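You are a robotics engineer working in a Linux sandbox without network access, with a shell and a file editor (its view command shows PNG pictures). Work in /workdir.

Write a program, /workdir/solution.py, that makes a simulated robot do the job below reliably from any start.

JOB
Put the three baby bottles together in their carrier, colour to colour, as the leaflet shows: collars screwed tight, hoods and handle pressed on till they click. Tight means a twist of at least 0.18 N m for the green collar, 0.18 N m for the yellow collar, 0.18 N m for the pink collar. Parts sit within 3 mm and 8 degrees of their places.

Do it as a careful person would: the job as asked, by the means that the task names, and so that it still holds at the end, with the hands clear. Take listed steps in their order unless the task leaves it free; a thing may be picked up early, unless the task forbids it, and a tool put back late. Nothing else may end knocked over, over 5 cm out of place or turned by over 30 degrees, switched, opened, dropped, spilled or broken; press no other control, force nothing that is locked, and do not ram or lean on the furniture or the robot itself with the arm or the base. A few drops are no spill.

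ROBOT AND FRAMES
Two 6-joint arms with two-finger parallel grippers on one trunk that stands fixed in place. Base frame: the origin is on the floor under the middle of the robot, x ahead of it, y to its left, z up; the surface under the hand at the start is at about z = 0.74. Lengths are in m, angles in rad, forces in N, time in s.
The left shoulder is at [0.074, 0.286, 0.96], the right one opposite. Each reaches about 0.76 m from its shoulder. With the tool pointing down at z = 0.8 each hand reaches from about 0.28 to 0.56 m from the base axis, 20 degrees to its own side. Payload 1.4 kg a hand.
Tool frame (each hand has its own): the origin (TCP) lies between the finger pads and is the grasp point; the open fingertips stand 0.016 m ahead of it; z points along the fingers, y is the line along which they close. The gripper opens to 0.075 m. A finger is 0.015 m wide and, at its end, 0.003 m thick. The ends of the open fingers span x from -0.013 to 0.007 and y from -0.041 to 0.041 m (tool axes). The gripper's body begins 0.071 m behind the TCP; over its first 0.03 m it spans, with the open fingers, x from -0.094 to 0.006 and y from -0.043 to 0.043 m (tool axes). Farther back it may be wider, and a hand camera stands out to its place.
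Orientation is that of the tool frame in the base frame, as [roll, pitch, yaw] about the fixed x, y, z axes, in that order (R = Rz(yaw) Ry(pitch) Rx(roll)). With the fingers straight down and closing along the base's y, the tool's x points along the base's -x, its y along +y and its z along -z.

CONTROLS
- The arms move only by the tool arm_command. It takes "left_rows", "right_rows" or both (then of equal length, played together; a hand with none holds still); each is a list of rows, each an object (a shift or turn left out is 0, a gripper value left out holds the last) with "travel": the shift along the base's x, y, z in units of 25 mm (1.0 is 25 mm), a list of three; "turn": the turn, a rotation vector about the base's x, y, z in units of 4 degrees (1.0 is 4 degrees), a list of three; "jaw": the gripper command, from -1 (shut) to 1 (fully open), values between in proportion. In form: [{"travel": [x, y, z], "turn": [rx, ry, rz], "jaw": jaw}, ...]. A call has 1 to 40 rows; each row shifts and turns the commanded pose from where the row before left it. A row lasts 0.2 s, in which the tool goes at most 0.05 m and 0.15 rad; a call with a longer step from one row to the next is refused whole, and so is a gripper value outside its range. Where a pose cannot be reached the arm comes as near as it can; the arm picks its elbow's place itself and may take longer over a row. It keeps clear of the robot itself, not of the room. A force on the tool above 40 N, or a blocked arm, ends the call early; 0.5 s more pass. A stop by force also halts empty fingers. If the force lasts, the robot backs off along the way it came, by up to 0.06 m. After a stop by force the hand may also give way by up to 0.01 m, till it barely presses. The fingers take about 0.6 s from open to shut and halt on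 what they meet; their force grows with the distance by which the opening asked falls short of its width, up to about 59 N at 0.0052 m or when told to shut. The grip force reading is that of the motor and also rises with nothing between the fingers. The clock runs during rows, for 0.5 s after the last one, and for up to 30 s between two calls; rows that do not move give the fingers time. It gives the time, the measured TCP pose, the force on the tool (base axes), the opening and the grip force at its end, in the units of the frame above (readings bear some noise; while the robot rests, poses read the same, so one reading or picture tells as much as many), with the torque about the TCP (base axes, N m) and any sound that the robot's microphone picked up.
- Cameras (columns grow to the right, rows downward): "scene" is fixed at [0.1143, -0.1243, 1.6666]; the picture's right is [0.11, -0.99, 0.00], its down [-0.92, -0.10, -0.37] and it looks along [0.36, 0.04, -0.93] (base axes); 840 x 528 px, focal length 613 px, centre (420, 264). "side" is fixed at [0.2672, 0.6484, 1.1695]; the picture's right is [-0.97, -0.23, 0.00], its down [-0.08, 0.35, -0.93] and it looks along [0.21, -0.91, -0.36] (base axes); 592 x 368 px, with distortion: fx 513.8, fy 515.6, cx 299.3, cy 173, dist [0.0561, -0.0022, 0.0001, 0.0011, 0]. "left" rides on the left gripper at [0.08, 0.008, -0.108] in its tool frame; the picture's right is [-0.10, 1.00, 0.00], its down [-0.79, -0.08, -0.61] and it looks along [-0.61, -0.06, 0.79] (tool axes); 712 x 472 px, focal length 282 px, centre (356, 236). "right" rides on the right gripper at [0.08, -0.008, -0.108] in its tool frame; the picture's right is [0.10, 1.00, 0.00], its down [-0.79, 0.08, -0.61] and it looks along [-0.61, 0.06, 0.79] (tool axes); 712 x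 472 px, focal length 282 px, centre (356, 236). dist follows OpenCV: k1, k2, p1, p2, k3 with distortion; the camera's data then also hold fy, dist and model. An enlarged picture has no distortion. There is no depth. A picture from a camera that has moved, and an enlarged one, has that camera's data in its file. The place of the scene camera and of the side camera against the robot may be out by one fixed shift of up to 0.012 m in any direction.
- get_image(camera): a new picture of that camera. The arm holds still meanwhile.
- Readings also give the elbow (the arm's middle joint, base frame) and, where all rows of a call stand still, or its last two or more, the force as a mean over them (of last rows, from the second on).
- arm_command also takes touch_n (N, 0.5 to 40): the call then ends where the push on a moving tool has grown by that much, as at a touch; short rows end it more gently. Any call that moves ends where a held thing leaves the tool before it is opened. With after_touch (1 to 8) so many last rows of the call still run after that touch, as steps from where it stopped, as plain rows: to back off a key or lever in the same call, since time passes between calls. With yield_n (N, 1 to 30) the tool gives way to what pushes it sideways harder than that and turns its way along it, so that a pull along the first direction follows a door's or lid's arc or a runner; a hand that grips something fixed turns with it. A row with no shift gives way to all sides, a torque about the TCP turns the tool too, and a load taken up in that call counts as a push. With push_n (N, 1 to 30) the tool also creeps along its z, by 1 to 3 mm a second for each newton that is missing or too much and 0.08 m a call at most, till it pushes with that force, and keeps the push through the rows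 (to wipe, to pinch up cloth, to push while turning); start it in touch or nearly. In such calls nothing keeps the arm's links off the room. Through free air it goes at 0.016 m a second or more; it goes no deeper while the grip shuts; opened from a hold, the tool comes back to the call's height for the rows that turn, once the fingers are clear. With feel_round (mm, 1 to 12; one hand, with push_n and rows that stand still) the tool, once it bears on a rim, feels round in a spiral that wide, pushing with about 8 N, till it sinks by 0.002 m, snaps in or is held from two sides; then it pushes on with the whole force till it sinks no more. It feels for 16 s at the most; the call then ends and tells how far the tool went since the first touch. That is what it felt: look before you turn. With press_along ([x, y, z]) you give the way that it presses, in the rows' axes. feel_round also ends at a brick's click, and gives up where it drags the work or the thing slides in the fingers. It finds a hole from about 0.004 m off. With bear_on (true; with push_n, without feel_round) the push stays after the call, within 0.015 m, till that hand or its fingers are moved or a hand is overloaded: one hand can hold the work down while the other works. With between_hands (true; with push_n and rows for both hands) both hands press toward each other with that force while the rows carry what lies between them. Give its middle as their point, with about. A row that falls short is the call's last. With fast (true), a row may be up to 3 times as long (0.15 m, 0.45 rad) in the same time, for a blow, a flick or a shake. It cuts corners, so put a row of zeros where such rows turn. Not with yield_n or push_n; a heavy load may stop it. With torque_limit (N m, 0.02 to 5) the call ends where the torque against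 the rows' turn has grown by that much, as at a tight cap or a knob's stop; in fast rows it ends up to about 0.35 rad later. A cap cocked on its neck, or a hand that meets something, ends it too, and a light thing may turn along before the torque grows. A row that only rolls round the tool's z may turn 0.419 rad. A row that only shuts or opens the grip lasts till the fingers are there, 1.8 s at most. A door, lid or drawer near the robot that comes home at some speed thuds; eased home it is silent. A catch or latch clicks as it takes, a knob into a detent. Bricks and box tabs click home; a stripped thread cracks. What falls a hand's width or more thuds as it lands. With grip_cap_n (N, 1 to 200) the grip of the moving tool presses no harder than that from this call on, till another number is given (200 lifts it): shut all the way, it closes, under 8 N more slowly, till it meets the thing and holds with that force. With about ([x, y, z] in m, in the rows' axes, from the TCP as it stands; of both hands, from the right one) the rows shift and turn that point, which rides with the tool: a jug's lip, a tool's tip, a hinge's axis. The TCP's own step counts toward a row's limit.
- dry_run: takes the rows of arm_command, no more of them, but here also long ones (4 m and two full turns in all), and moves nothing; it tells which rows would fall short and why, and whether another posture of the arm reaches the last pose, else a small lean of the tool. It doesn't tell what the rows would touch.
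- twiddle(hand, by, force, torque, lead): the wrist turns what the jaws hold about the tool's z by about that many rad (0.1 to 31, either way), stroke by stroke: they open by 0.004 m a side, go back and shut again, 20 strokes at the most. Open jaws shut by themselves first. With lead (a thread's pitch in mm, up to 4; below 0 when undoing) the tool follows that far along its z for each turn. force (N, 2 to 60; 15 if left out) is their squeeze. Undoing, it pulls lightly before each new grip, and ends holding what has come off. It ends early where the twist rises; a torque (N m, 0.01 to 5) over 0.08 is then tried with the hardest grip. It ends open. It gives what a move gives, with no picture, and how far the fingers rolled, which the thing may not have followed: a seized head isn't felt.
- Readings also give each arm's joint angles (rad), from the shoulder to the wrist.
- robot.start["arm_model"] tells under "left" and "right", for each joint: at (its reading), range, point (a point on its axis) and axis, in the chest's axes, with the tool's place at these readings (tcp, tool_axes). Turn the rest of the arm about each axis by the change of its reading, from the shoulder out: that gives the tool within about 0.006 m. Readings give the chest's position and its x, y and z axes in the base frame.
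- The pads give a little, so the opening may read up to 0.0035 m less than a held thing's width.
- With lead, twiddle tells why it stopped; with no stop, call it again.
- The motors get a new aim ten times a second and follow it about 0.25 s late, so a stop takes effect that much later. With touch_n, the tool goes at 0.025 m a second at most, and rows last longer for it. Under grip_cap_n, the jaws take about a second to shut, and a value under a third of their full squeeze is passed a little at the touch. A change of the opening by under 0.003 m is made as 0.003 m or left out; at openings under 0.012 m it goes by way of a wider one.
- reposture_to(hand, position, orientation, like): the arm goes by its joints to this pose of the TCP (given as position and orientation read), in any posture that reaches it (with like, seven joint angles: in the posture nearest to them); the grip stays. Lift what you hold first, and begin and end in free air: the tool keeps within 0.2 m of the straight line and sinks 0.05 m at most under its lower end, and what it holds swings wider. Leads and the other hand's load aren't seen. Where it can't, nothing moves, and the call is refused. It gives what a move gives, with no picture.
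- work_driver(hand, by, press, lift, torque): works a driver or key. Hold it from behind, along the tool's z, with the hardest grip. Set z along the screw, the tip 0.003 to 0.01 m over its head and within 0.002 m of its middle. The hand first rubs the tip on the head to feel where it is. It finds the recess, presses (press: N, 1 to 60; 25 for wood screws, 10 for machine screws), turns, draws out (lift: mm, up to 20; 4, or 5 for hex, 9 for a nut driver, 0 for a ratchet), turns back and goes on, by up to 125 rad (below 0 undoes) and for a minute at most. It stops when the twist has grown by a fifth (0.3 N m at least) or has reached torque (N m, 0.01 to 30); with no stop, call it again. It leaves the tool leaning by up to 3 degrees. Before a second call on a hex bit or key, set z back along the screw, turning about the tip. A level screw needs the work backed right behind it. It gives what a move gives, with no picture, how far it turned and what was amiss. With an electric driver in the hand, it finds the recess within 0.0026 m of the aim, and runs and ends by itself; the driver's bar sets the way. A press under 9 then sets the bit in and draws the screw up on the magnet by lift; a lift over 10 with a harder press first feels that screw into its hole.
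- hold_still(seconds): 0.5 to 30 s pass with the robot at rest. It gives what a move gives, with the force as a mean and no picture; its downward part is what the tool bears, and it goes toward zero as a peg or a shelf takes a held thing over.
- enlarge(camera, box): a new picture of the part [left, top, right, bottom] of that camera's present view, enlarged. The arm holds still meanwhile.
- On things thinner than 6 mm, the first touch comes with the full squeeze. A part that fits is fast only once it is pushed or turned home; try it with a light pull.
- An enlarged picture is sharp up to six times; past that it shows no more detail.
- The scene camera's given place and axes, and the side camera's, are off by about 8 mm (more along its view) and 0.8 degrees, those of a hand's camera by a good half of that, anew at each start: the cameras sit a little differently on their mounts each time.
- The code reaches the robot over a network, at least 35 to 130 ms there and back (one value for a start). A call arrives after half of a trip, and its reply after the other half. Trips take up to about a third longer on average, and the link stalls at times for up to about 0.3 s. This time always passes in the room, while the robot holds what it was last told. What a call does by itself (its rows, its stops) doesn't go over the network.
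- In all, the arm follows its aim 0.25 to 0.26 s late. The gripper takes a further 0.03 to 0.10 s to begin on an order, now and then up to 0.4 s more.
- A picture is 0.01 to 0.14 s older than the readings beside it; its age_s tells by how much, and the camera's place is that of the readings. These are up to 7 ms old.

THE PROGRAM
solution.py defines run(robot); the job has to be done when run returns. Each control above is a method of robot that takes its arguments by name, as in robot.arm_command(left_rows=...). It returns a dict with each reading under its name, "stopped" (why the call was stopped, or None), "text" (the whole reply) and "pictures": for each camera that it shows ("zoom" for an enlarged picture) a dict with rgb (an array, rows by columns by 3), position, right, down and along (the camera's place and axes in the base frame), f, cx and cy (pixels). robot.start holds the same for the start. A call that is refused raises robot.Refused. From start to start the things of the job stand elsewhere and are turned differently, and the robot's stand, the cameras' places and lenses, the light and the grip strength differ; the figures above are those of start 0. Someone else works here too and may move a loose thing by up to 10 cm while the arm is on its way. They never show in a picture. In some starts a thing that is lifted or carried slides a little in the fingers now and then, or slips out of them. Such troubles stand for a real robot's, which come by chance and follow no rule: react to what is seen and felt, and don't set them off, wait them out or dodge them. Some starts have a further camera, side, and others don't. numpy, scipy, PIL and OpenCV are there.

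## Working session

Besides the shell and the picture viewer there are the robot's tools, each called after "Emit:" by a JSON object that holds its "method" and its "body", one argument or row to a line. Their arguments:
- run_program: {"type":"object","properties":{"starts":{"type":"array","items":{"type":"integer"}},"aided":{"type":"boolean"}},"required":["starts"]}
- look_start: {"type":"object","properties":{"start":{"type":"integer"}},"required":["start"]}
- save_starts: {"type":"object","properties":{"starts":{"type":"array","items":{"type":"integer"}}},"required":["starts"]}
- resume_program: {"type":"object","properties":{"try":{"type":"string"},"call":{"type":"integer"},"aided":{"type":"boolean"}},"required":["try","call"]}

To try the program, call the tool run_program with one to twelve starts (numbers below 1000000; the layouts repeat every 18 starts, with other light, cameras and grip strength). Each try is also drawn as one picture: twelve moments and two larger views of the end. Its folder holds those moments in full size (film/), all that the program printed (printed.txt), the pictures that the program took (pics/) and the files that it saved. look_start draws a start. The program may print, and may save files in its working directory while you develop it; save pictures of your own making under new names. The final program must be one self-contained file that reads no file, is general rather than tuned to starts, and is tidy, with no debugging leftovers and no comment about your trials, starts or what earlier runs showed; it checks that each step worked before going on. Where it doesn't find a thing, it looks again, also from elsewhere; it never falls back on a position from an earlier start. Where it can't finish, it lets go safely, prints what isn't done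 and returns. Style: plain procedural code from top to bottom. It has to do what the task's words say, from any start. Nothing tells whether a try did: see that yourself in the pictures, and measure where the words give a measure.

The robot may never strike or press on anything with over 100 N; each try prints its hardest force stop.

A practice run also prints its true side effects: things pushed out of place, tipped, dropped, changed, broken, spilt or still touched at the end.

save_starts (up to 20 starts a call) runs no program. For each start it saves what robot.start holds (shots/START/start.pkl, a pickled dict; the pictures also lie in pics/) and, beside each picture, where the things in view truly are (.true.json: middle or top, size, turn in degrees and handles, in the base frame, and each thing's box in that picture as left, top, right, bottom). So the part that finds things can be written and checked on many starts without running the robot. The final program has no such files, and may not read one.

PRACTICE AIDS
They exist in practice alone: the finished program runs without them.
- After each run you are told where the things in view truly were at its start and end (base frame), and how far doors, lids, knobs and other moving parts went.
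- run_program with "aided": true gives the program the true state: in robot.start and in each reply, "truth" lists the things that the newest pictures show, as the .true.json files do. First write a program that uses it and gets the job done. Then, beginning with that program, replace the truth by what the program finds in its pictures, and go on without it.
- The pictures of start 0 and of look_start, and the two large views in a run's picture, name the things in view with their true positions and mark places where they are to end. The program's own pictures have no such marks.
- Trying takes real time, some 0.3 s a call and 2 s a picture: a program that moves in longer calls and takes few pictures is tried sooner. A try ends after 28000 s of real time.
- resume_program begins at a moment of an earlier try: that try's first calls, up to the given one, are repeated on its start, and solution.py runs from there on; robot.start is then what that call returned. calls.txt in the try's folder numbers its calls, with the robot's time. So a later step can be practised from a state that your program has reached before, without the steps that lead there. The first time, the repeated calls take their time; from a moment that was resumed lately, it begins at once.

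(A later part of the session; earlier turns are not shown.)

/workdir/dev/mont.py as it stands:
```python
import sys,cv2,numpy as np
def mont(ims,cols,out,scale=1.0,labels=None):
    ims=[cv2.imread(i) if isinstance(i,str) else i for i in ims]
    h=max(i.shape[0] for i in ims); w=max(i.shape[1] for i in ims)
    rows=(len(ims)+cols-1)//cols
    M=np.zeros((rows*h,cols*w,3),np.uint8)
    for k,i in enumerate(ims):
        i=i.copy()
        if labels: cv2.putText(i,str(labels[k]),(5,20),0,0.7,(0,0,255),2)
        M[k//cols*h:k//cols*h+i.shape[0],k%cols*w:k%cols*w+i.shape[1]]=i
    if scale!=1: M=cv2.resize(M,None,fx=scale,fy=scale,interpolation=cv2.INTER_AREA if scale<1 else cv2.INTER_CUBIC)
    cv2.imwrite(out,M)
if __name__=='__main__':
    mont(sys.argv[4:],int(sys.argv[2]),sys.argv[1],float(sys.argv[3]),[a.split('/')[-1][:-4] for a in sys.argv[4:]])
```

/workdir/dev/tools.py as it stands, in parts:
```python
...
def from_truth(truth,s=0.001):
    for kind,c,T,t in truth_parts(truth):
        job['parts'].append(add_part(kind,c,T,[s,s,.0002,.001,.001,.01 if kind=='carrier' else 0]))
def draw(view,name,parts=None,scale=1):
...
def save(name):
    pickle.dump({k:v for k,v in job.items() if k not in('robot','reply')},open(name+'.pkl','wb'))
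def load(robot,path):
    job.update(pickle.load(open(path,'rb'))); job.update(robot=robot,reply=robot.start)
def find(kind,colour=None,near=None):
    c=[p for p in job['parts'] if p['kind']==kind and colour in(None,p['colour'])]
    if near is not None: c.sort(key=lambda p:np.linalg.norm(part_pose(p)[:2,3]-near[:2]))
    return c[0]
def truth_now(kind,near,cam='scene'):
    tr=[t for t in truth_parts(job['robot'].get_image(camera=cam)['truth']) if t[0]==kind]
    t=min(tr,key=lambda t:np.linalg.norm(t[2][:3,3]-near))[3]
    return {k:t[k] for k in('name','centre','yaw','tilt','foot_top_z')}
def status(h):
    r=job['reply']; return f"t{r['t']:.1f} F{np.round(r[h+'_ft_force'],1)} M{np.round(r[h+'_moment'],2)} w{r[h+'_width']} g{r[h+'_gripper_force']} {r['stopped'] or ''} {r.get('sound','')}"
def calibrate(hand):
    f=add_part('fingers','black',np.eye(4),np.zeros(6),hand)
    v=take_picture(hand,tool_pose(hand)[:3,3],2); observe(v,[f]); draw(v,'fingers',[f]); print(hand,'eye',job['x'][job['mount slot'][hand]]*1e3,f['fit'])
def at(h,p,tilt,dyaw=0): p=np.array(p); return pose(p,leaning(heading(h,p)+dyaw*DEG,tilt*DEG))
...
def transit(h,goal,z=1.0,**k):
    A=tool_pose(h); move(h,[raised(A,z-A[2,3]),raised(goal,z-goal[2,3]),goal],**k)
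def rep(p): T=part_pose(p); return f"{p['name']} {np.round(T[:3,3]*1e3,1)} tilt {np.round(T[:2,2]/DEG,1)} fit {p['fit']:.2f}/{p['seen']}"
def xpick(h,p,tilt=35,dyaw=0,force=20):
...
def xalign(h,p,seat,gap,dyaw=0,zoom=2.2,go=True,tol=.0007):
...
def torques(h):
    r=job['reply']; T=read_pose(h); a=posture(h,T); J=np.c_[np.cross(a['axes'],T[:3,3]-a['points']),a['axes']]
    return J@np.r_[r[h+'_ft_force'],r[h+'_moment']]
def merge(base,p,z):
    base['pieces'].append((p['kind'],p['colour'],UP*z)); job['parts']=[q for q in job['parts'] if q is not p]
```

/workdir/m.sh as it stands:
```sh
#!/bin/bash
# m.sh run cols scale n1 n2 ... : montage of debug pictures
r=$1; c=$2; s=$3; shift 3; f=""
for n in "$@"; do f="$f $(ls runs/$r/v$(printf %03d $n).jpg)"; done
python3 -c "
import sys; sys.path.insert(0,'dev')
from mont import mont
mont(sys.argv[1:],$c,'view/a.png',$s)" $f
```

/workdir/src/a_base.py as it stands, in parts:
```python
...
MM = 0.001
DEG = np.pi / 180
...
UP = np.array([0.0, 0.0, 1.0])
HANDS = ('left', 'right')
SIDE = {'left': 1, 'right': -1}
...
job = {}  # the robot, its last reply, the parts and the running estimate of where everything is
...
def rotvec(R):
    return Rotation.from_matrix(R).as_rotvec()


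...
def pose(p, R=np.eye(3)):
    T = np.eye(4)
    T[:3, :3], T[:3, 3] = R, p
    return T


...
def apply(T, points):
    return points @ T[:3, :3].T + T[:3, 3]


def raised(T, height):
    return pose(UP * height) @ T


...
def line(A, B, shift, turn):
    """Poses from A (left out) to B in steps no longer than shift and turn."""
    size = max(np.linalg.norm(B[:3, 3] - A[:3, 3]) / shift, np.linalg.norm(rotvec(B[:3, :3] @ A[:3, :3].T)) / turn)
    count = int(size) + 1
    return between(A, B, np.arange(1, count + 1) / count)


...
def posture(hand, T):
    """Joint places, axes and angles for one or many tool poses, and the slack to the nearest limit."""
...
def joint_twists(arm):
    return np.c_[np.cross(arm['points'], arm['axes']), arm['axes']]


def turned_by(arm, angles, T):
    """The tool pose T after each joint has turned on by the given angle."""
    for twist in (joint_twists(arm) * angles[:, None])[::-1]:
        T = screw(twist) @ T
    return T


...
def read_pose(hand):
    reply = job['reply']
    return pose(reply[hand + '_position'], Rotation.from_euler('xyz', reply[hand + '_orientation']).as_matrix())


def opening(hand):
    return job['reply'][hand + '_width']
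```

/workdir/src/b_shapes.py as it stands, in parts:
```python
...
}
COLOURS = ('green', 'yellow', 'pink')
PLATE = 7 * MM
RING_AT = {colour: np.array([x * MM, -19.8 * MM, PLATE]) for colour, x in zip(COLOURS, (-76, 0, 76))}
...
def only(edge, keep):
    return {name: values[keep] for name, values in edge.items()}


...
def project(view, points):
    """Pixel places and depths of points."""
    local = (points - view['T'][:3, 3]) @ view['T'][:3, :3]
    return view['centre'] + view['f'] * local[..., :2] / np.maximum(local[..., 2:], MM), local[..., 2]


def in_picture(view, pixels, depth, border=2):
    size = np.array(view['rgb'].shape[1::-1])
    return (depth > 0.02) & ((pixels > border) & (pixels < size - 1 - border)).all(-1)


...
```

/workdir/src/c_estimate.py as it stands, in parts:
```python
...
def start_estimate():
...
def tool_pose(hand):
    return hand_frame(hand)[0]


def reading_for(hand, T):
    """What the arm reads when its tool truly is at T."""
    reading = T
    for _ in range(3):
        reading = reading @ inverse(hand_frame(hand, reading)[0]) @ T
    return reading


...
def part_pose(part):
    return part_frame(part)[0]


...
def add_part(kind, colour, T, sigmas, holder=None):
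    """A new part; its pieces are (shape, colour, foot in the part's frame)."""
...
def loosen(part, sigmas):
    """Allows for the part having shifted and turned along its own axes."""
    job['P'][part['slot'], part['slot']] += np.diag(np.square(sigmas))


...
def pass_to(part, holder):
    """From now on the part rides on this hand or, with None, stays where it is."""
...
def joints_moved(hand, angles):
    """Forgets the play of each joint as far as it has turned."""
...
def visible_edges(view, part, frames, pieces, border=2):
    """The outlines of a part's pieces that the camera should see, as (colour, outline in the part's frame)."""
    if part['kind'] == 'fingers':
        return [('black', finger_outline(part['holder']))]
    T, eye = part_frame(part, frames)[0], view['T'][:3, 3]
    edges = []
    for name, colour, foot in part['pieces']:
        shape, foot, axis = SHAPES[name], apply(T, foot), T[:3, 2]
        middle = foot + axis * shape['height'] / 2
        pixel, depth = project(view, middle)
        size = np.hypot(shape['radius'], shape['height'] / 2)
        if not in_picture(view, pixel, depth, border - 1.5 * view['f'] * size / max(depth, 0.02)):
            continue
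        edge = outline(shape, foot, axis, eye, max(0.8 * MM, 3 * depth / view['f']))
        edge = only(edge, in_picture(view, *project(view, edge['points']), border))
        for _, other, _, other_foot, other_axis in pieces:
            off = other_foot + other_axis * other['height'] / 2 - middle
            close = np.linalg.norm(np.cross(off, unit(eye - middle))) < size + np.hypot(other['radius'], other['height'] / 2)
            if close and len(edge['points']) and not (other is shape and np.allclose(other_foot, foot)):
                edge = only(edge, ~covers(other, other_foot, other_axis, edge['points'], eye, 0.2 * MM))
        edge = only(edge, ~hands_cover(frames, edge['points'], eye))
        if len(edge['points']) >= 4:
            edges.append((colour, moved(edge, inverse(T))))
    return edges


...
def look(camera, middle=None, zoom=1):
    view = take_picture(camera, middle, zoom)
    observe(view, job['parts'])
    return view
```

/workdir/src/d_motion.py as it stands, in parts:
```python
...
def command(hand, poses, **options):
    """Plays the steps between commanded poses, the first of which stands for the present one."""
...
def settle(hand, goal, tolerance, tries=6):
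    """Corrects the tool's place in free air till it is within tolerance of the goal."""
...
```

```bash
cd /workdir; ls runs/011_start14/v*.jpg | tr '\n' ' '; ./m.sh 011_start14 3 .85 25 27 28 30 31 32 33 35 36
```

```text
runs/011_start14/v024.jpg runs/011_start14/v025.jpg runs/011_start14/v026.jpg runs/011_start14/v027.jpg runs/011_start14/v028.jpg runs/011_start14/v029.jpg runs/011_start14/v030.jpg runs/011_start14/v031.jpg runs/011_start14/v032.jpg runs/011_start14/v033.jpg runs/011_start14/v034.jpg runs/011_start14/v035.jpg runs/011_start14/v036.jpg 
```

View /workdir/view/a.png

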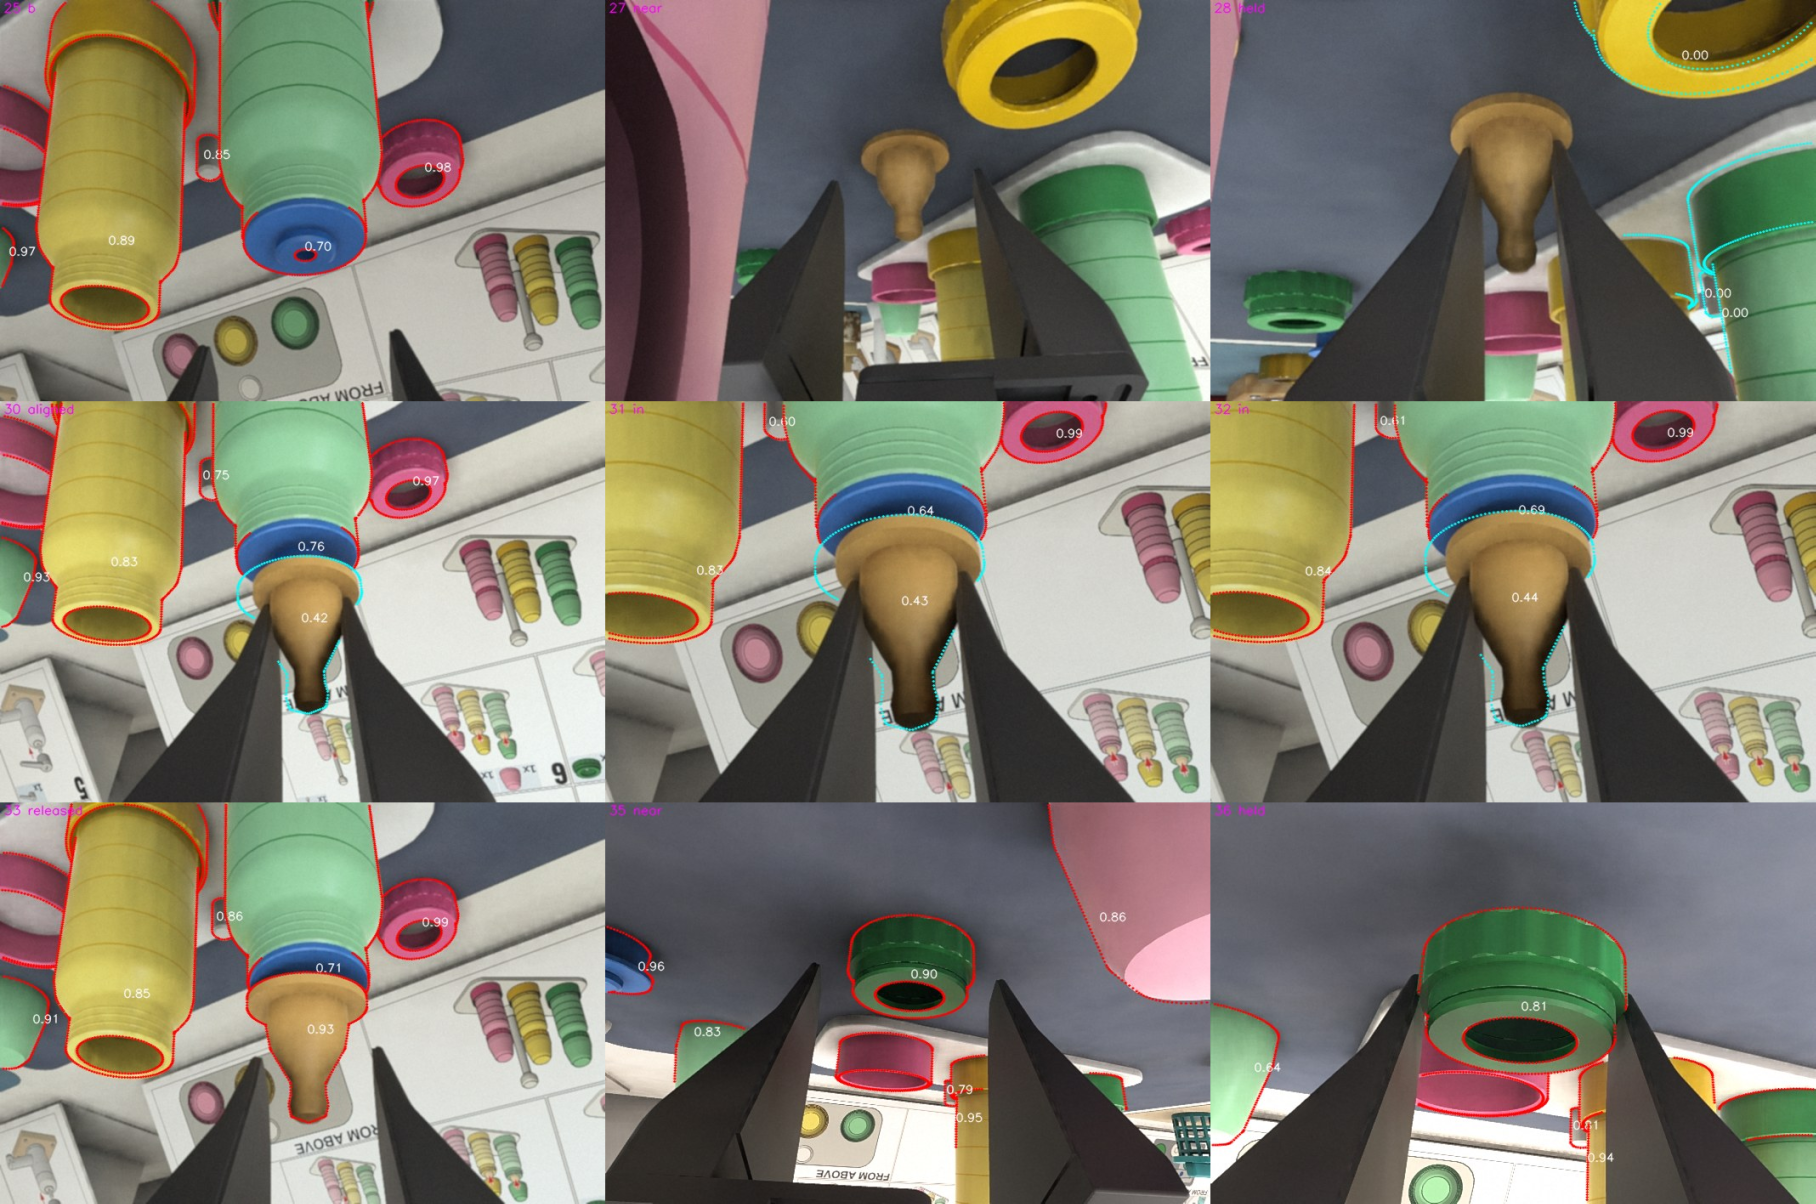

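```bash
cd /workdir; cat > solution.py <<'E'
import sys; sys.path.insert(0,'/workdir/dev')
from tools import *
def run(robot):
    load(robot,'/workdir/runs/009_start14/s3.pkl'); job['log']=[]
    h='left'; b=find('bottle','green'); v=find('vent',near=np.array([.46,.12])); merge(b,v,.101); loosen(b,[.001,.001,.002,.02,.02,0]); loosen(find('bottle','yellow'),[.001,.001,.002,.02,.02,0])
    g=at(h,[.56,.25,.765],35,-15)
    transit(h,g,jaw=-1); look(h); settle(h,g,.002,3); look(h)
    def step(d,n,tag):
        for i in range(n):
            A=read_pose(h); command(h,[A,pose(d)@A]); T0=tool_pose(h)
            job['P'][job['arm slot'][h],job['arm slot'][h]]+=np.diag(np.r_[np.zeros(12),np.full(6,.004),np.zeros(6)]**2)
            v=look(h); print(tag,'read',read_pose(h)[:3,3]*1e3,'tip',apply(tool_pose(h),np.array([.0065,0,.0165]))*1e3,'dq',job['log'][-1][1]*1e3-job['log'][-1][2]*1e3,'tau',torques(h),status(h))
    step([0,0,-.005],11,'dn'); draw(look(h),'pressed'); step([0,0,.005],11,'up')
    pickle.dump(job['log'],open('log.pkl','wb'))
E
```

```text
(no output)
```

Emit:
{"method": "resume_program", "body": {
  "try": "009_start14",
  "call": 111,
  "aided": true
}}

```text
start 14: the program ran to its end; ended at 132 s after 49 calls; force stops 0; side effects: none; picture: runs/012_start14/film.png
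truly, at the start (base frame, m): bottle carrier middle [0.482, 0.045, 0.753], turned -90.0 degrees; green baby bottle middle [0.507, 0.219, 0.796], turned -77.0 degrees; vent insert middle [0.314, 0.021, 0.749], turned 17.0 degrees; bottle teat middle [0.299, 0.11, 0.758], turned 38.0 degrees; yellow baby bottle middle [0.42, 0.273, 0.796], turned -113.0 degrees; vent insert middle [0.217, 0.057, 0.749], turned 160.0 degrees; bottle teat middle [0.285, 0.287, 0.758], turned 87.0 degrees; pink baby bottle middle [0.295, 0.196, 0.796], turned -144.0 degrees; vent insert middle [0.414, -0.161, 0.749], turned -56.0 degrees; bottle teat middle [0.38, 0.104, 0.758], turned 17.0 degrees; green collar middle [0.366, -0.057, 0.749], turned 76.0 degrees; green hood middle [0.51, -0.124, 0.763], turned 103.0 degrees; yellow collar middle [0.376, 0.173, 0.749], turned 90.0 degrees; yellow hood middle [0.306, -0.174, 0.763], turned 180.0 degrees; pink collar middle [0.584, 0.127, 0.749], turned 86.0 degrees; pink hood middle [0.279, -0.042, 0.763], turned -74.0 degrees
truly, at the end (base frame, m): bottle carrier middle [0.482, 0.045, 0.753], turned -90.0 degrees; green baby bottle middle [0.463, 0.121, 0.803], turned -90.0 degrees; vent insert middle [0.463, 0.121, 0.857], turned 45.0 degrees; bottle teat middle [0.299, 0.11, 0.758], turned 38.0 degrees; yellow baby bottle middle [0.463, 0.045, 0.803], turned -140.0 degrees; vent insert middle [0.217, 0.057, 0.749], turned 160.0 degrees; bottle teat middle [0.285, 0.287, 0.758], turned 87.0 degrees; pink baby bottle middle [0.295, 0.196, 0.796], turned -144.0 degrees; vent insert middle [0.414, -0.161, 0.749], turned -56.0 degrees; bottle teat middle [0.38, 0.104, 0.758], turned 17.0 degrees; green collar middle [0.366, -0.057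, 0.749], turned 76.0 degrees; green hood middle [0.51, -0.124, 0.763], turned 103.0 degrees; yellow collar middle [0.376, 0.173, 0.749], turned 90.0 degrees; yellow hood middle [0.306, -0.174, 0.763], turned 180.0 degrees; pink collar middle [0.584, 0.127, 0.749], turned 86.0 degrees; pink hood middle [0.279, -0.042, 0.763], turned -74.0 degrees
0.71  0.9  -0.36 -0.09] t120.3 F[-13.1   1.3  20.1] M[ 0.21  0.16 -0.02] w0.0 g0.0  
dn read [565.2 251.8 757.1] tip [568.87 249.1  741.15] dq [ -1.02  10.96   2.89 -14.45   2.32   0.63] tau [-0.09 -8.   -0.75  1.07 -0.45 -0.13] t121.2 F[-15.4   1.3  23.2] M[0.25 0.15 0.  ] w0.0 g0.0  
up read [565.1 251.4 757.5] tip [568.74 249.36 741.28] dq [  0.34 -11.51  -1.12  12.36   1.14   1.  ] tau [ 0.09 -7.29 -0.57  1.04 -0.37 -0.1 ] t122.3 F[-14.5   1.6  21.3] M[ 0.22  0.12 -0.01] w0.0 g0.0  
up read [564.9 251.  758.1] tip [568.61 249.39 741.38] dq [  0.92 -10.42  -2.32  12.91  -0.54   0.76] tau [ 0.93 -7.2  -1.89  0.14 -0.04  0.04] t123.2 F[-9.2  2.8 18.9] M[ 0.19  0.11 -0.03] w0.0 g0.1  
up read [564.8 251.4 758. ] tip [568.58 249.5  741.27] dq [ -1.46 -12.66  -1.39  13.44   2.2   -0.5 ] tau [-0.23 -5.61 -0.03  1.02 -0.42 -0.1 ] t124.1 F[-12.9   0.8  16.9] M[ 0.16 -0.01 -0.01] w0.0 g0.0  
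up read [565.1 251.3 758.7] tip [568.57 249.48 741.24] dq [ -0.03 -10.92  -1.93  14.83   0.53   0.36] tau [-0.17 -5.   -1.02  0.26 -0.27 -0.03] t125.1 F[-7.7  0.4 13.5] M[0.18 0.01 0.  ] w0.0 g0.1  
up read [565.  252.2 759.2] tip [568.41 249.79 741.29] dq [ -1.88 -10.72  -2.18  12.73   0.52  -0.73] tau [-0.28 -3.71 -0.45  0.4  -0.26 -0.1 ] t126.0 F[-6.9  0.  10.5] M[0.13 0.01 0.05] w0.0 g0.0  
up read [565.  252.  759.6] tip [568.47 249.6  741.35] dq [  0.45 -11.43  -1.34  12.86  -0.27   0.37] tau [ 0.13 -3.18 -0.81  0.06 -0.04  0.01] t126.9 F[-4.3  0.6  8.3] M[ 0.16 -0.01  0.03] w0.0 g0.0  
up read [565.1 250.9 760.1] tip [568.55 249.31 741.37] dq [  2.32 -11.63  -0.46  12.34  -0.78   1.1 ] tau [ 0.25 -1.62  0.35  0.53 -0.06  0.03] t127.8 F[-5.1  1.1  5.4] M[ 0.04 -0.02 -0.06] w0.0 g0.0  
up read [565.1 251.4 760.4] tip [568.5  249.49 741.42] dq [ -0.98 -11.48  -1.73  13.21  -0.01   0.01] tau [ 0.12 -1.72 -0.55 -0.05 -0.05  0.04] t128.7 F[-1.9  0.5  4.3] M[ 0.04 -0.01 -0.04] w0.0 g0.0  
up read [565.1 251.2 760.7] tip [568.47 249.47 741.44] dq [  0.45 -11.63  -1.45  13.17  -0.27   0.37] tau [ 0.13 -0.61 -0.51 -0.24  0.04  0.03] t129.7 F[0.5 0.2 1. ] M[ 0.02 -0.03  0.  ] w0.0 g0.0  
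up read [565.3 252.1 761.1] tip [568.5  249.66 741.48] dq [ -2.04 -11.85  -0.39  11.84   1.2   -1.7 ] tau [ 0.12  0.54 -0.12 -0.22  0.08  0.05] t130.6 F[ 1.6  0.1 -1.9] M[-0.01 -0.07 -0.01] w0.0 g0.1  
up read [562.7 252.4 761.3] tip [565.52 249.87 741.5 ] dq [-0.19 -9.23  0.74 -5.   -0.7   0.43] tau [ 0.24  0.68 -0.23 -0.35  0.14  0.09] t131.5 F[ 2.3  0.3 -2.6] M[-0.01 -0.12 -0.02] w0.0 g0.1
```

```bash
cd /workdir; head -11 runs/012_start14/printed.txt | cut -c1-230; python3 - <<'E'
import sys; sys.path.insert(0,'dev')
from tools import *
L=pickle.load(open('runs/012_start14/log.pkl','rb'))[-22:]
e=np.cumsum([a-t for h,a,t,R,r in L],axis=0); tau=[]
for h,a,t,R,r in L:
    ar=posture(h,R); tau.append(np.c_[np.cross(ar['axes'],R[:3,3]-ar['points']),ar['axes']]@np.r_[r[h+'_ft_force'],r[h+'_moment']])
tau=np.array(tau)
for i in range(22): print(e[i]*1e3,tau[i])
for j in range(6): print(j,np.polyfit(e[:,j],tau[:,j],1))
print(L[-1][-1]['text'])
E
```

```text
dn read [562.2 252.9 765.4] tip [565.46 249.88 746.26] dq [-1.26 11.07 -0.83 -3.2   1.21 -0.44] tau [-0.24 -0.32 -0.23 -0.06 -0.04  0.01] t112.0 F[ 0.2 -0.5  0.7] M[0.07 0.06 0.  ] w0.0 g0.0  
dn read [564.9 252.3 766.3] tip [568.8  249.4  747.49] dq [ 1.05 11.39  1.2   0.27 -0.53  1.  ] tau [-0.47 -1.3  -0.54 -0.1  -0.18 -0.01] t112.9 F[-1.  -0.8  3.1] M[ 0.06  0.02 -0.02] w0.0 g0.0  
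dn read [564.9 252.6 760.4] tip [568.62 249.47 741.58] dq [-0.47 -3.21  3.37 -3.01 -0.93  2.23] tau [-0.19 -0.44 -0.83 -0.41 -0.01  0.02] t113.9 F[ 2.3 -0.6  0.2] M[0.06 0.12 0.  ] w0.0 g0.0  
dn read [565.1 252.2 760.1] tip [568.94 249.33 741.44] dq [  0.37  11.64   0.32 -10.28   1.48  -0.97] tau [-0.09 -2.48 -1.45 -0.42 -0.15 -0.01] t114.8 F[ 0.  -0.1  5.4] M[ 0.01  0.15 -0.04] w0.0 g0.0  
dn read [565.1 251.4 759.5] tip [568.95 249.06 741.33] dq [  1.8   10.98   1.1  -11.74  -1.06   1.49] tau [ 0.6  -2.99 -1.34 -0.26  0.04  0.03] t115.7 F[-1.6  1.4  7.1] M[ 0.02  0.13 -0.03] w0.0 g0.0  
dn read [565.1 251.5 759.1] tip [568.91 249.16 741.32] dq [ -0.22  11.59   1.01 -12.64   0.13  -0.19] tau [ 0.51 -3.94 -1.32 -0.03  0.05  0.04] t116.6 F[-3.8  1.4 10.1] M[ 0.16  0.19 -0.01] w0.0 g0.0  
dn read [564.9 251.9 758.7] tip [568.82 249.35 741.32] dq [ -0.88  12.21  -0.19 -12.18   0.52  -0.73] tau [-0.12 -3.95  0.06  0.84 -0.23 -0.05] t117.5 F[-9.2  0.7 12.2] M[ 0.17  0.12 -0.03] w0.0 g0.0  
dn read [564.9 251.9 758.4] tip [568.77 249.25 741.3 ] dq [  0.4   11.72   1.77 -14.03  -1.67   1.8 ] tau [ 0.07 -5.51 -0.62  0.67 -0.23 -0.07] t118.5 F[-10.2   1.1  15.8] M[0.18 0.11 0.01] w0.0 g0.0  
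dn read [565.1 252.1 757.8] tip [568.84 249.19 741.2 ] dq [ -1.62  10.72   0.69 -10.33   3.78  -0.3 ] tau [ 0.01 -6.37 -0.92  0.65 -0.27 -0.04] t119.4 F[-11.    1.1  18. ] M[ 0.24  0.15 -0.02] w0.0 g0.0  
dn read [565.  251.7 757.4] tip [568.82 249.2  741.2 ] dq [  0.49  11.69   0.79 -12.54   0.47   1.94] tau [ 0.   -6.95 -0.71  0.9  -0.36 -0.09] t120.3 F[-13.1   1.3  20.1] M[ 0.21  0.16 -0.02] w0.0 g0.0  
dn read [565.2 251.8 757.1] tip [568.87 249.1  741.15] dq [ -1.02  10.96   2.89 -14.45   2.32   0.63] tau [-0.09 -8.   -0.75  1.07 -0.45 -0.13] t121.2 F[-15.4   1.3  23.2] M[0.25 0.15 0.  ] w0.0 g0.0  
[-1.26 11.07 -0.83 -3.2   1.21 -0.44] [-0.24 -0.32 -0.23 -0.06 -0.04  0.01]
[-0.2  22.46  0.37 -2.93  0.68  0.56] [-0.47 -1.3  -0.54 -0.1  -0.18 -0.01]
[-0.68 19.25  3.74 -5.94 -0.25  2.78] [-0.19 -0.44 -0.83 -0.41 -0.01  0.02]
[ -0.31  30.89   4.06 -16.22   1.23   1.82] [-0.09 -2.48 -1.45 -0.42 -0.15 -0.01]
[  1.49  41.87   5.15 -27.96   0.17   3.31] [ 0.6  -2.99 -1.34 -0.26  0.04  0.03]
[  1.27  53.46   6.17 -40.61   0.3    3.13] [ 0.51 -3.94 -1.32 -0.03  0.05  0.04]
[  0.39  65.66   5.97 -52.78   0.82   2.4 ] [-0.12 -3.95  0.06  0.84 -0.23 -0.05]
[  0.79  77.38   7.74 -66.82  -0.85   4.19] [ 0.07 -5.51 -0.62  0.67 -0.23 -0.07]
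[ -0.83  88.1    8.43 -77.15   2.93   3.89] [ 0.01 -6.37 -0.92  0.65 -0.27 -0.04]
[ -0.34  99.79   9.21 -89.69   3.4    5.83] [ 0.   -6.95 -0.71  0.9  -0.36 -0.09]
[  -1.36  110.75   12.1  -104.14    5.72    6.47] [-0.09 -8.   -0.75  1.07 -0.45 -0.13]
[ -1.02  99.24  10.98 -91.78   6.86   7.46] [ 0.09 -7.29 -0.57  1.04 -0.37 -0.1 ]
[ -0.1   88.82   8.66 -78.87   6.32   8.23] [ 0.93 -7.2  -1.89  0.14 -0.04  0.04]
[ -1.56  76.16   7.27 -65.43   8.52   7.73] [-0.23 -5.61 -0.03  1.02 -0.42 -0.1 ]
[ -1.58  65.24   5.34 -50.61   9.05   8.09] [-0.17 -5.   -1.02  0.26 -0.27 -0.03]
[ -3.46  54.53   3.16 -37.88   9.57   7.36] [-0.28 -3.71 -0.45  0.4  -0.26 -0.1 ]
[ -3.01  43.1    1.82 -25.02   9.3    7.73] [ 0.13 -3.18 -0.81  0.06 -0.04  0.01]
[ -0.68  31.47   1.36 -12.68   8.52   8.83] [ 0.25 -1.62  0.35  0.53 -0.06  0.03]
[-1.67 19.98 -0.36  0.53  8.51  8.85] [ 0.12 -1.72 -0.55 -0.05 -0.05  0.04]
[-1.22  8.35 -1.82 13.7   8.25  9.22] [ 0.13 -0.61 -0.51 -0.24  0.04  0.03]
[-3.26 -3.5  -2.2  25.55  9.45  7.52] [ 0.12  0.54 -0.12 -0.22  0.08  0.05]
[ -3.45 -12.73  -1.46  20.55   8.74   7.95] [ 0.24  0.68 -0.23 -0.35  0.14  0.09]
0 [68.33  0.13]
1 [-74.86   0.22]
2 [-47.6   -0.45]
3 [-10.93  -0.14]
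4 [ 0.22 -0.14]
5 [ 0.92 -0.02]
t: 131.5
left_position: [0.5627, 0.2524, 0.7613]
left_orientation: [-3.098, 0.652, 2.784]
left_ft_force: [2.3, 0.3, -2.6]
left_moment: [-0.01, -0.12, -0.02]
left_width: 0.0
left_gripper_force: 0.1
left_joint angles: [0.04, 0.798, 0.0, 1.721, 0.005, 1.337, -0.258]
left_elbow: [0.269, 0.292, 1.1439]
right_position: [0.307, -0.4138, 1.0476]
right_orientation: [3.102, 0.311, 2.627]
right_ft_force: [-0.8, -0.1, -0.8]
right_moment: [-0.04, -0.02, -0.02]
right_width: 0.075
right_gripper_force: 0.0
right_joint angles: [-0.454, -0.087, 0.0, 1.632, 1.286, 1.55, 0.059]
right_elbow: [0.0569, -0.299, 1.2228]
left joints allow a turn about the tool's z of: [1.745, -2.269]
chest position: [0.0, 0.0002, 0.9599]
chest axes: [[1.0, 0.0, 0.0], [0.0, 1.0, 0.0], [0.0, 0.0, 1.0]]
```

```bash
cd /workdir; cat > src/d_motion.py <<'E'
from c_estimate import *
# ---------------------------------------------------------------- moving a hand

STIFFNESS = np.array([80.0, 80, 80, 10, 10, 10])       # N m for each radian that a joint trails its command
STICTION = np.array([3, 13, 8, 8, 7, 6]) * 1e-3        # how far it trails before it moves


def trail(hand):
    """By how much each joint trails its command."""
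    return posture(hand, job['aim'][hand])['angles'] - posture(hand, read_pose(hand))['angles']


def take_reply(reply):
    """Keeps the estimate and the commanded poses in step with what a call has done."""
    before = {hand: posture(hand, read_pose(hand))['angles'] for hand in HANDS}
    job['reply'] = reply
    for hand in HANDS:
        joints_moved(hand, posture(hand, read_pose(hand))['angles'] - before[hand])
    if 'log' in job: job['log'].append((dict(job['aim']), {k: v for k, v in job['reply'].items() if k not in ('pictures', 'truth')}))  # DEV
    return reply['stopped'] or ('out of reach' if 'out of reach' in reply['text'] else None)


def command(hand, aims, jaw=None, **options):
    """Sends the hand's command through these poses. Gives why it was stopped, or None."""
    path = [job['aim'][hand]]
    for aim in aims:
        path += list(line(path[-1], aim, 0.045, 0.14))
    rows = [{'travel': ((B[:3, 3] - A[:3, 3]) / 0.025).tolist(), 'turn': (rotvec(B[:3, :3] @ A[:3, :3].T) / (4 * DEG)).tolist()}
            for A, B in zip(path, path[1:])]
    if jaw is not None:
        rows[0]['jaw'] = jaw
    job['aim'][hand] = path[-1]
    for first in range(0, len(rows), 40):
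        stopped = take_reply(job['robot'].arm_command(**{hand + '_rows': rows[first:first + 40]}, **options))
        if stopped:
            job['aim'][hand] = read_pose(hand)
            return stopped
    return None


def move(hand, goals, step=0.03, push=None, **options):
    """Goes through true tool poses in straight lines, leading each joint by as much as it will trail.
    With push, a twist's counterpart (force, torque about the origin), the hand bears on what it meets."""
    path = [read_pose(hand)]
    for goal in goals:
        path += list(line(path[-1], reading_for(hand, goal), step, min(0.11, 4 * step)))
    arms = [posture(hand, T) for T in path]
    lead = np.clip(trail(hand) - job['droop'][hand] - job['bearing'][hand], -STICTION, STICTION)
    aims = []
    for before, arm, T in zip(arms, arms[1:], path[1:]):
        turn = arm['angles'] - before['angles']
        lead = np.clip(lead + np.sign(turn) * np.maximum(abs(turn) - 0.0008, 0) * STICTION / 0.004, -STICTION, STICTION)
        bearing = np.zeros(6) if push is None else joint_twists(arm) @ push / STIFFNESS
        aims.append(turned_by(arm, job['droop'][hand] + lead + bearing, T))
    stopped = command(hand, aims, **options)
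    job['bearing'][hand] = bearing * (not stopped)
    if push is None and not stopped:
        lag = trail(hand) - job['droop'][hand]
        job['droop'][hand] = np.clip(job['droop'][hand] + lag - np.clip(lag, -STICTION, STICTION), -0.03, 0.03)
    return stopped


def pressing(point, force, torque=0.0):
    """A push straight down through a point, with a torque about the upright."""
    return np.r_[-force * UP, np.cross(point, -force * UP) + torque * UP]


def settle(hand, goal, tolerance, tries=6):
    """Corrects the tool's place in free air till it is within tolerance of the goal."""
    for _ in range(tries):
        T = tool_pose(hand)
        miss = (goal[:3, 3] - T[:3, 3]) * [1, 1, 0.7]
        if np.linalg.norm(miss) < tolerance and np.linalg.norm(rotvec(goal[:3, :3] @ T[:3, :3].T)) < 0.02:
            return True
        move(hand, [goal], 0.01)
    return False


def jaw_for(width):
    return float(np.clip(width / 0.0375 - 1, -1, 1))


def set_jaws(hand, width, **options):
    return command(hand, [job['aim'][hand]], jaw_for(width), **options)


def start_job(robot):
    job.update(robot=robot, reply=robot.start)
    job['aim'] = {hand: read_pose(hand) for hand in HANDS}
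    job['droop'] = {hand: np.zeros(6) for hand in HANDS}
    job['bearing'] = {hand: np.zeros(6) for hand in HANDS}
    start_estimate()
E
python3 - <<'E'
s=open('/workdir/src/c_estimate.py').read()
s=s.replace("""        edge = only(edge, in_picture(view, *project(view, edge['points']), border))
""","""        if part['kind'] == 'teat' and part['holder']:
            across = frames[part['holder']][0][:3, 1]
            squash = max(0, 1 - (opening(part['holder']) + 1.5 * MM) / TEAT_WIDTH)
            edge['points'] -= squash * np.outer((edge['points'] - foot) @ across, across)
        edge = only(edge, in_picture(view, *project(view, edge['points']), border))
""")
open('/workdir/src/c_estimate.py','w').write(s)
s=open('/workdir/src/b_shapes.py').read()
s=s.replace("COLOURS =","TEAT_WIDTH = 23.6 * MM   # where it is gripped; the rubber squashes as a whole\nCOLOURS =")
open('/workdir/src/b_shapes.py','w').write(s)
s=open('/workdir/dev/tools.py').read()
s+='''
def xinsert(h,p,base,seat,engage,dyaw=0,force=3,zoom=2.5,done=.0015,go=True):
    g=xalign(h,p,seat,engage+.003,dyaw,zoom,go=go,tol=.001)
    for i in range(6):
        d=(part_pose(p)[:3,3]-seat())[2]
        move(h,[g(max(d-.005,0))],.004,push=pressing(seat(),force)); loosen(p,[.0003,.0003,.0005,.02,.02,0]); loosen(base,[.0003,.0003,.0002,.01,.01,0])
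        job['P'][job['arm slot'][h],job['arm slot'][h]]+=np.diag(np.r_[np.zeros(12),np.full(6,.002),np.zeros(6)]**2)
        v=look(h,seat()+UP*.012,zoom); m=part_pose(p)[:3,3]-seat(); print('  in',m*1e3,rep(p),rep(base),status(h)); draw(v,'in')
        if m[2]<done: break
    return g
def xrelease(h,p,w=None,up=.02):
    move(h,[tool_pose(h)]); pass_to(p,None); set_jaws(h,w or opening(h)+.012); loosen(p,[.001,.001,.003,.03,.03,0])
    T=tool_pose(h); move(h,[raised(T,up)],.01); draw(look(h,part_pose(p)[:3,3],2.2),'released'); print('released',rep(p),truth_now(p['kind'],part_pose(p)[:3,3],h))
'''
open('/workdir/dev/tools.py','w').write(s)
E
cat > solution.py <<'E'
import sys; sys.path.insert(0,'/workdir/dev')
from tools import *
def run(robot):
    start_job(robot)
    for h in HANDS:
        move(h,[raised(tool_pose(h),.05),at(h,[.33,.42*SIDE[h],1.05],60)]); calibrate(h)
    from_truth(robot.get_image(camera='scene')['truth'],.0005)
    job['parts'].append(add_part('handle','white',pose([.527,-.202,.74]),[.001,.001,.0002,.001,.001,0]))
    look('scene')
    for h in HANDS[::-1]:
        s=SIDE[h]
        for p,tilt,dy in (([.33,.2*s,1.0],5,0),([.45,.1*s,.98],25,0)):
            move(h,[at(h,p,tilt,dy)]); look(h)
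        if h=='right': move(h,[at(h,[.3,.42*s,1.05],20)])
    h='left'; car=find('carrier')
    for c,dy in (('pink',-10),('yellow',0),('green',0)):
        b=find('bottle',c); xpick(h,b,25 if c=='pink' else 35,dy)
        seat=lambda: apply(part_pose(car),RING_AT[c])
        xinsert(h,b,car,seat,.021,dyaw=10,zoom=1.6); xrelease(h,b,up=.03)
    save('s1'); print('SAVED',job['reply']['t'])
    b=find('bottle','yellow'); v=find('vent',near=np.array([.31,.02])); xpick(h,v,30,dyaw=0,force=12)
    xinsert(h,v,b,lambda: apply(part_pose(b),UP*.101),.011,done=.006); xrelease(h,v); merge(b,v,.101)
    t=find('teat',near=np.array([.38,.104])); xpick(h,t,30,dyaw=22,force=5)
    xinsert(h,t,b,lambda: apply(part_pose(b),UP*.114),.004,force=2); xrelease(h,t); merge(b,t,.114)
    save('s2'); print('SAVED',job['reply']['t'])
E
```

```text
(no output)
```

Emit:
{"method": "run_program", "body": {
  "starts": [14],
  "aided": true
}}

```text
start 14: the program ran to its end; ended at 179 s after 189 calls; force stops 0; side effects: none; picture: runs/013_start14/film.png
truly, at the start (base frame, m): bottle carrier middle [0.482, 0.045, 0.753], turned -90.0 degrees; green baby bottle middle [0.507, 0.219, 0.796], turned -77.0 degrees; vent insert middle [0.314, 0.021, 0.749], turned 17.0 degrees; bottle teat middle [0.299, 0.11, 0.758], turned 38.0 degrees; yellow baby bottle middle [0.42, 0.273, 0.796], turned -113.0 degrees; vent insert middle [0.217, 0.057, 0.749], turned 160.0 degrees; bottle teat middle [0.285, 0.287, 0.758], turned 87.0 degrees; pink baby bottle middle [0.295, 0.196, 0.796], turned -144.0 degrees; vent insert middle [0.414, -0.161, 0.749], turned -56.0 degrees; bottle teat middle [0.38, 0.104, 0.758], turned 17.0 degrees; green collar middle [0.366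, -0.057, 0.749], turned 76.0 degrees; green hood middle [0.51, -0.124, 0.763], turned 103.0 degrees; yellow collar middle [0.376, 0.173, 0.749], turned 90.0 degrees; yellow hood middle [0.306, -0.174, 0.763], turned 180.0 degrees; pink collar middle [0.584, 0.127, 0.749], turned 86.0 degrees; pink hood middle [0.279, -0.042, 0.763], turned -74.0 degrees
truly, at the end (base frame, m): bottle carrier middle [0.471, 0.052, 0.753], turned -89.0 degrees; green baby bottle middle [0.468, 0.12, 0.823], turned -81.0 degrees; vent insert middle [0.451, 0.051, 0.857], turned 44.0 degrees; bottle teat middle [0.299, 0.11, 0.758], turned 38.0 degrees; yellow baby bottle middle [0.452, 0.051, 0.803], turned -127.0 degrees; vent insert middle [0.217, 0.057, 0.749], turned 160.0 degrees; bottle teat middle [0.285, 0.287, 0.758], turned 87.0 degrees; pink baby bottle middle [0.512, -0.065, 0.775], turned -119.0 degrees; vent insert middle [0.414, -0.161, 0.749], turned -56.0 degrees; bottle teat middle [0.451, 0.05, 0.879], turned 0.0 degrees; green collar middle [0.366, -0.057, 0.749], turned 76.0 degrees; green hood middle [0.51, -0.124, 0.763], turned 103.0 degrees; yellow collar middle [0.376, 0.173, 0.749], turned 90.0 degrees; yellow hood middle [0.306, -0.174, 0.763], turned 180.0 degrees; pink collar middle [0.584, 0.127, 0.749], turned 86.0 degrees; pink hood middle [0.279, -0.042, 0.763], turned -74.0 degrees
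it 0.63/258 t137.2 F[-2.   1.8  8.1] M[ 0.04  0.17 -0.04] w0.0324 g8.7  
  in [ 1.09  0.07 10.81] blue vent [454.9  49.2 852.7] tilt [-0.5  0.4] fit 0.07/120 yellow bottle [451.8  51.7 741. ] tilt [ 1.1 -1.4] fit 0.62/248 t138.6 F[-4.8  4.2  7.9] M[ 0.    0.06 -0.02] w0.0324 g8.8  
released blue vent [454.7  48.4 849.2] tilt [-0.5  0.3] fit 0.90/132 {'name': 'vent insert', 'centre': [0.452, 0.051, 0.857], 'yaw': 42.0, 'tilt': 0, 'foot_top_z': [0.848, 0.865]}
grasp miss [ 0.8  -0.94  0.29] t149.2 F[ 0.3 -0.2  1.6] M[0.05 0.04 0.05] w0.0524 g0.0  
shut t152.6 F[-0.7 -0.4  1.3] M[0.   0.01 0.02] w0.0198 g12.2  
held amber teat [379.2 104.6 764.2] tilt [-0.7  0.5] fit 0.64/162 in tool [ 5.05 -0.36 21.9 ] t153.8 F[-0.9  0.4 -2.8] M[-0.04 -0.04  0.  ] w0.0205 g7.3  
  off [ 5.06 -0.79  3.16] [-1.25  0.76]
  off [ 2.55 -1.    2.77] [-0.6   0.37]
  off [ 2.7  -1.12  2.42] [-0.34  0.31]
  off [ 3.13 -1.26  2.27] [-0.51  0.2 ]
  off [ 2.92 -1.32  2.28] [-0.71  0.27]
  off [ 2.95 -1.24  2.13] [-0.59  0.36]
  off [ 2.36 -1.22  2.15] [-0.62  0.27]
  in [ 3.66 -0.68  6.99] amber teat [456.6  47.9 862.3] tilt [-0.6  0.2] fit 0.53/164 yellow bottle [451.7  51.9 741.3] tilt [ 0.6 -1.7] fit 0.54/200 t167.8 F[-2.3  2.3  7.5] M[-0.12 -0.07  0.01] w0.0207 g8.4  
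  in [ 3.69 -0.98  6.43] amber teat [455.9  47.6 861.9] tilt [0.7 1.2] fit 0.76/157 yellow bottle [451.5  51.8 741.5] tilt [ 0.4 -1.6] fit 0.54/202 t169.2 F[ 2.5 -0.7  9.2] M[ 0.02 -0.01 -0.05] w0.0207 g8.2  
  in [-0.07 -0.64  2.24] amber teat [452.7  48.4 858. ] tilt [-0.7 -1.2] fit 0.69/160 yellow bottle [451.5  51.7 741.8] tilt [ 0.7 -1.3] fit 0.68/193 t170.6 F[3.3 0.7 4.5] M[-0.04  0.07 -0.03] w0.0214 g6.8  
  in [-0.11 -1.08  3.23] amber teat [453.3  48.1 859.3] tilt [-0.5  0.2] fit 0.86/161 yellow bottle [451.4  51.6 742.1] tilt [ 1.  -1.2] fit 0.53/192 t172.5 F[ 0.4 -1.3  8.7] M[0.05 0.03 0.04] w0.0223 g7.3  
  in [-0.36 -0.98  3.22] amber teat [453.2  48.2 859.5] tilt [-0.5  0.1] fit 0.83/161 yellow bottle [451.4  51.6 742.3] tilt [ 1.1 -1.2] fit 0.54/189 t173.8 F[-3.7  3.   7.6] M[-0.11 -0.04 -0.01] w0.0223 g8.0  
  in [-0.67 -0.75  2.99] amber teat [452.9  48.6 859.4] tilt [-0.4  0.2] fit 0.82/165 yellow bottle [451.4  51.6 742.5] tilt [ 1.1 -1.1] fit 0.62/191 t175.1 F[-3.8  1.1  7.1] M[ 0.04 -0.12  0.11] w0.0223 g7.8  
released amber teat [452.8  49.  860.1] tilt [-0.2  0.3] fit 0.90/197 {'name': 'bottle teat', 'centre': [0.451, 0.05, 0.879], 'yaw': 0.0, 'tilt': 0, 'foot_top_z': [0.861, 0.897]}
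SAVED 178.4
```

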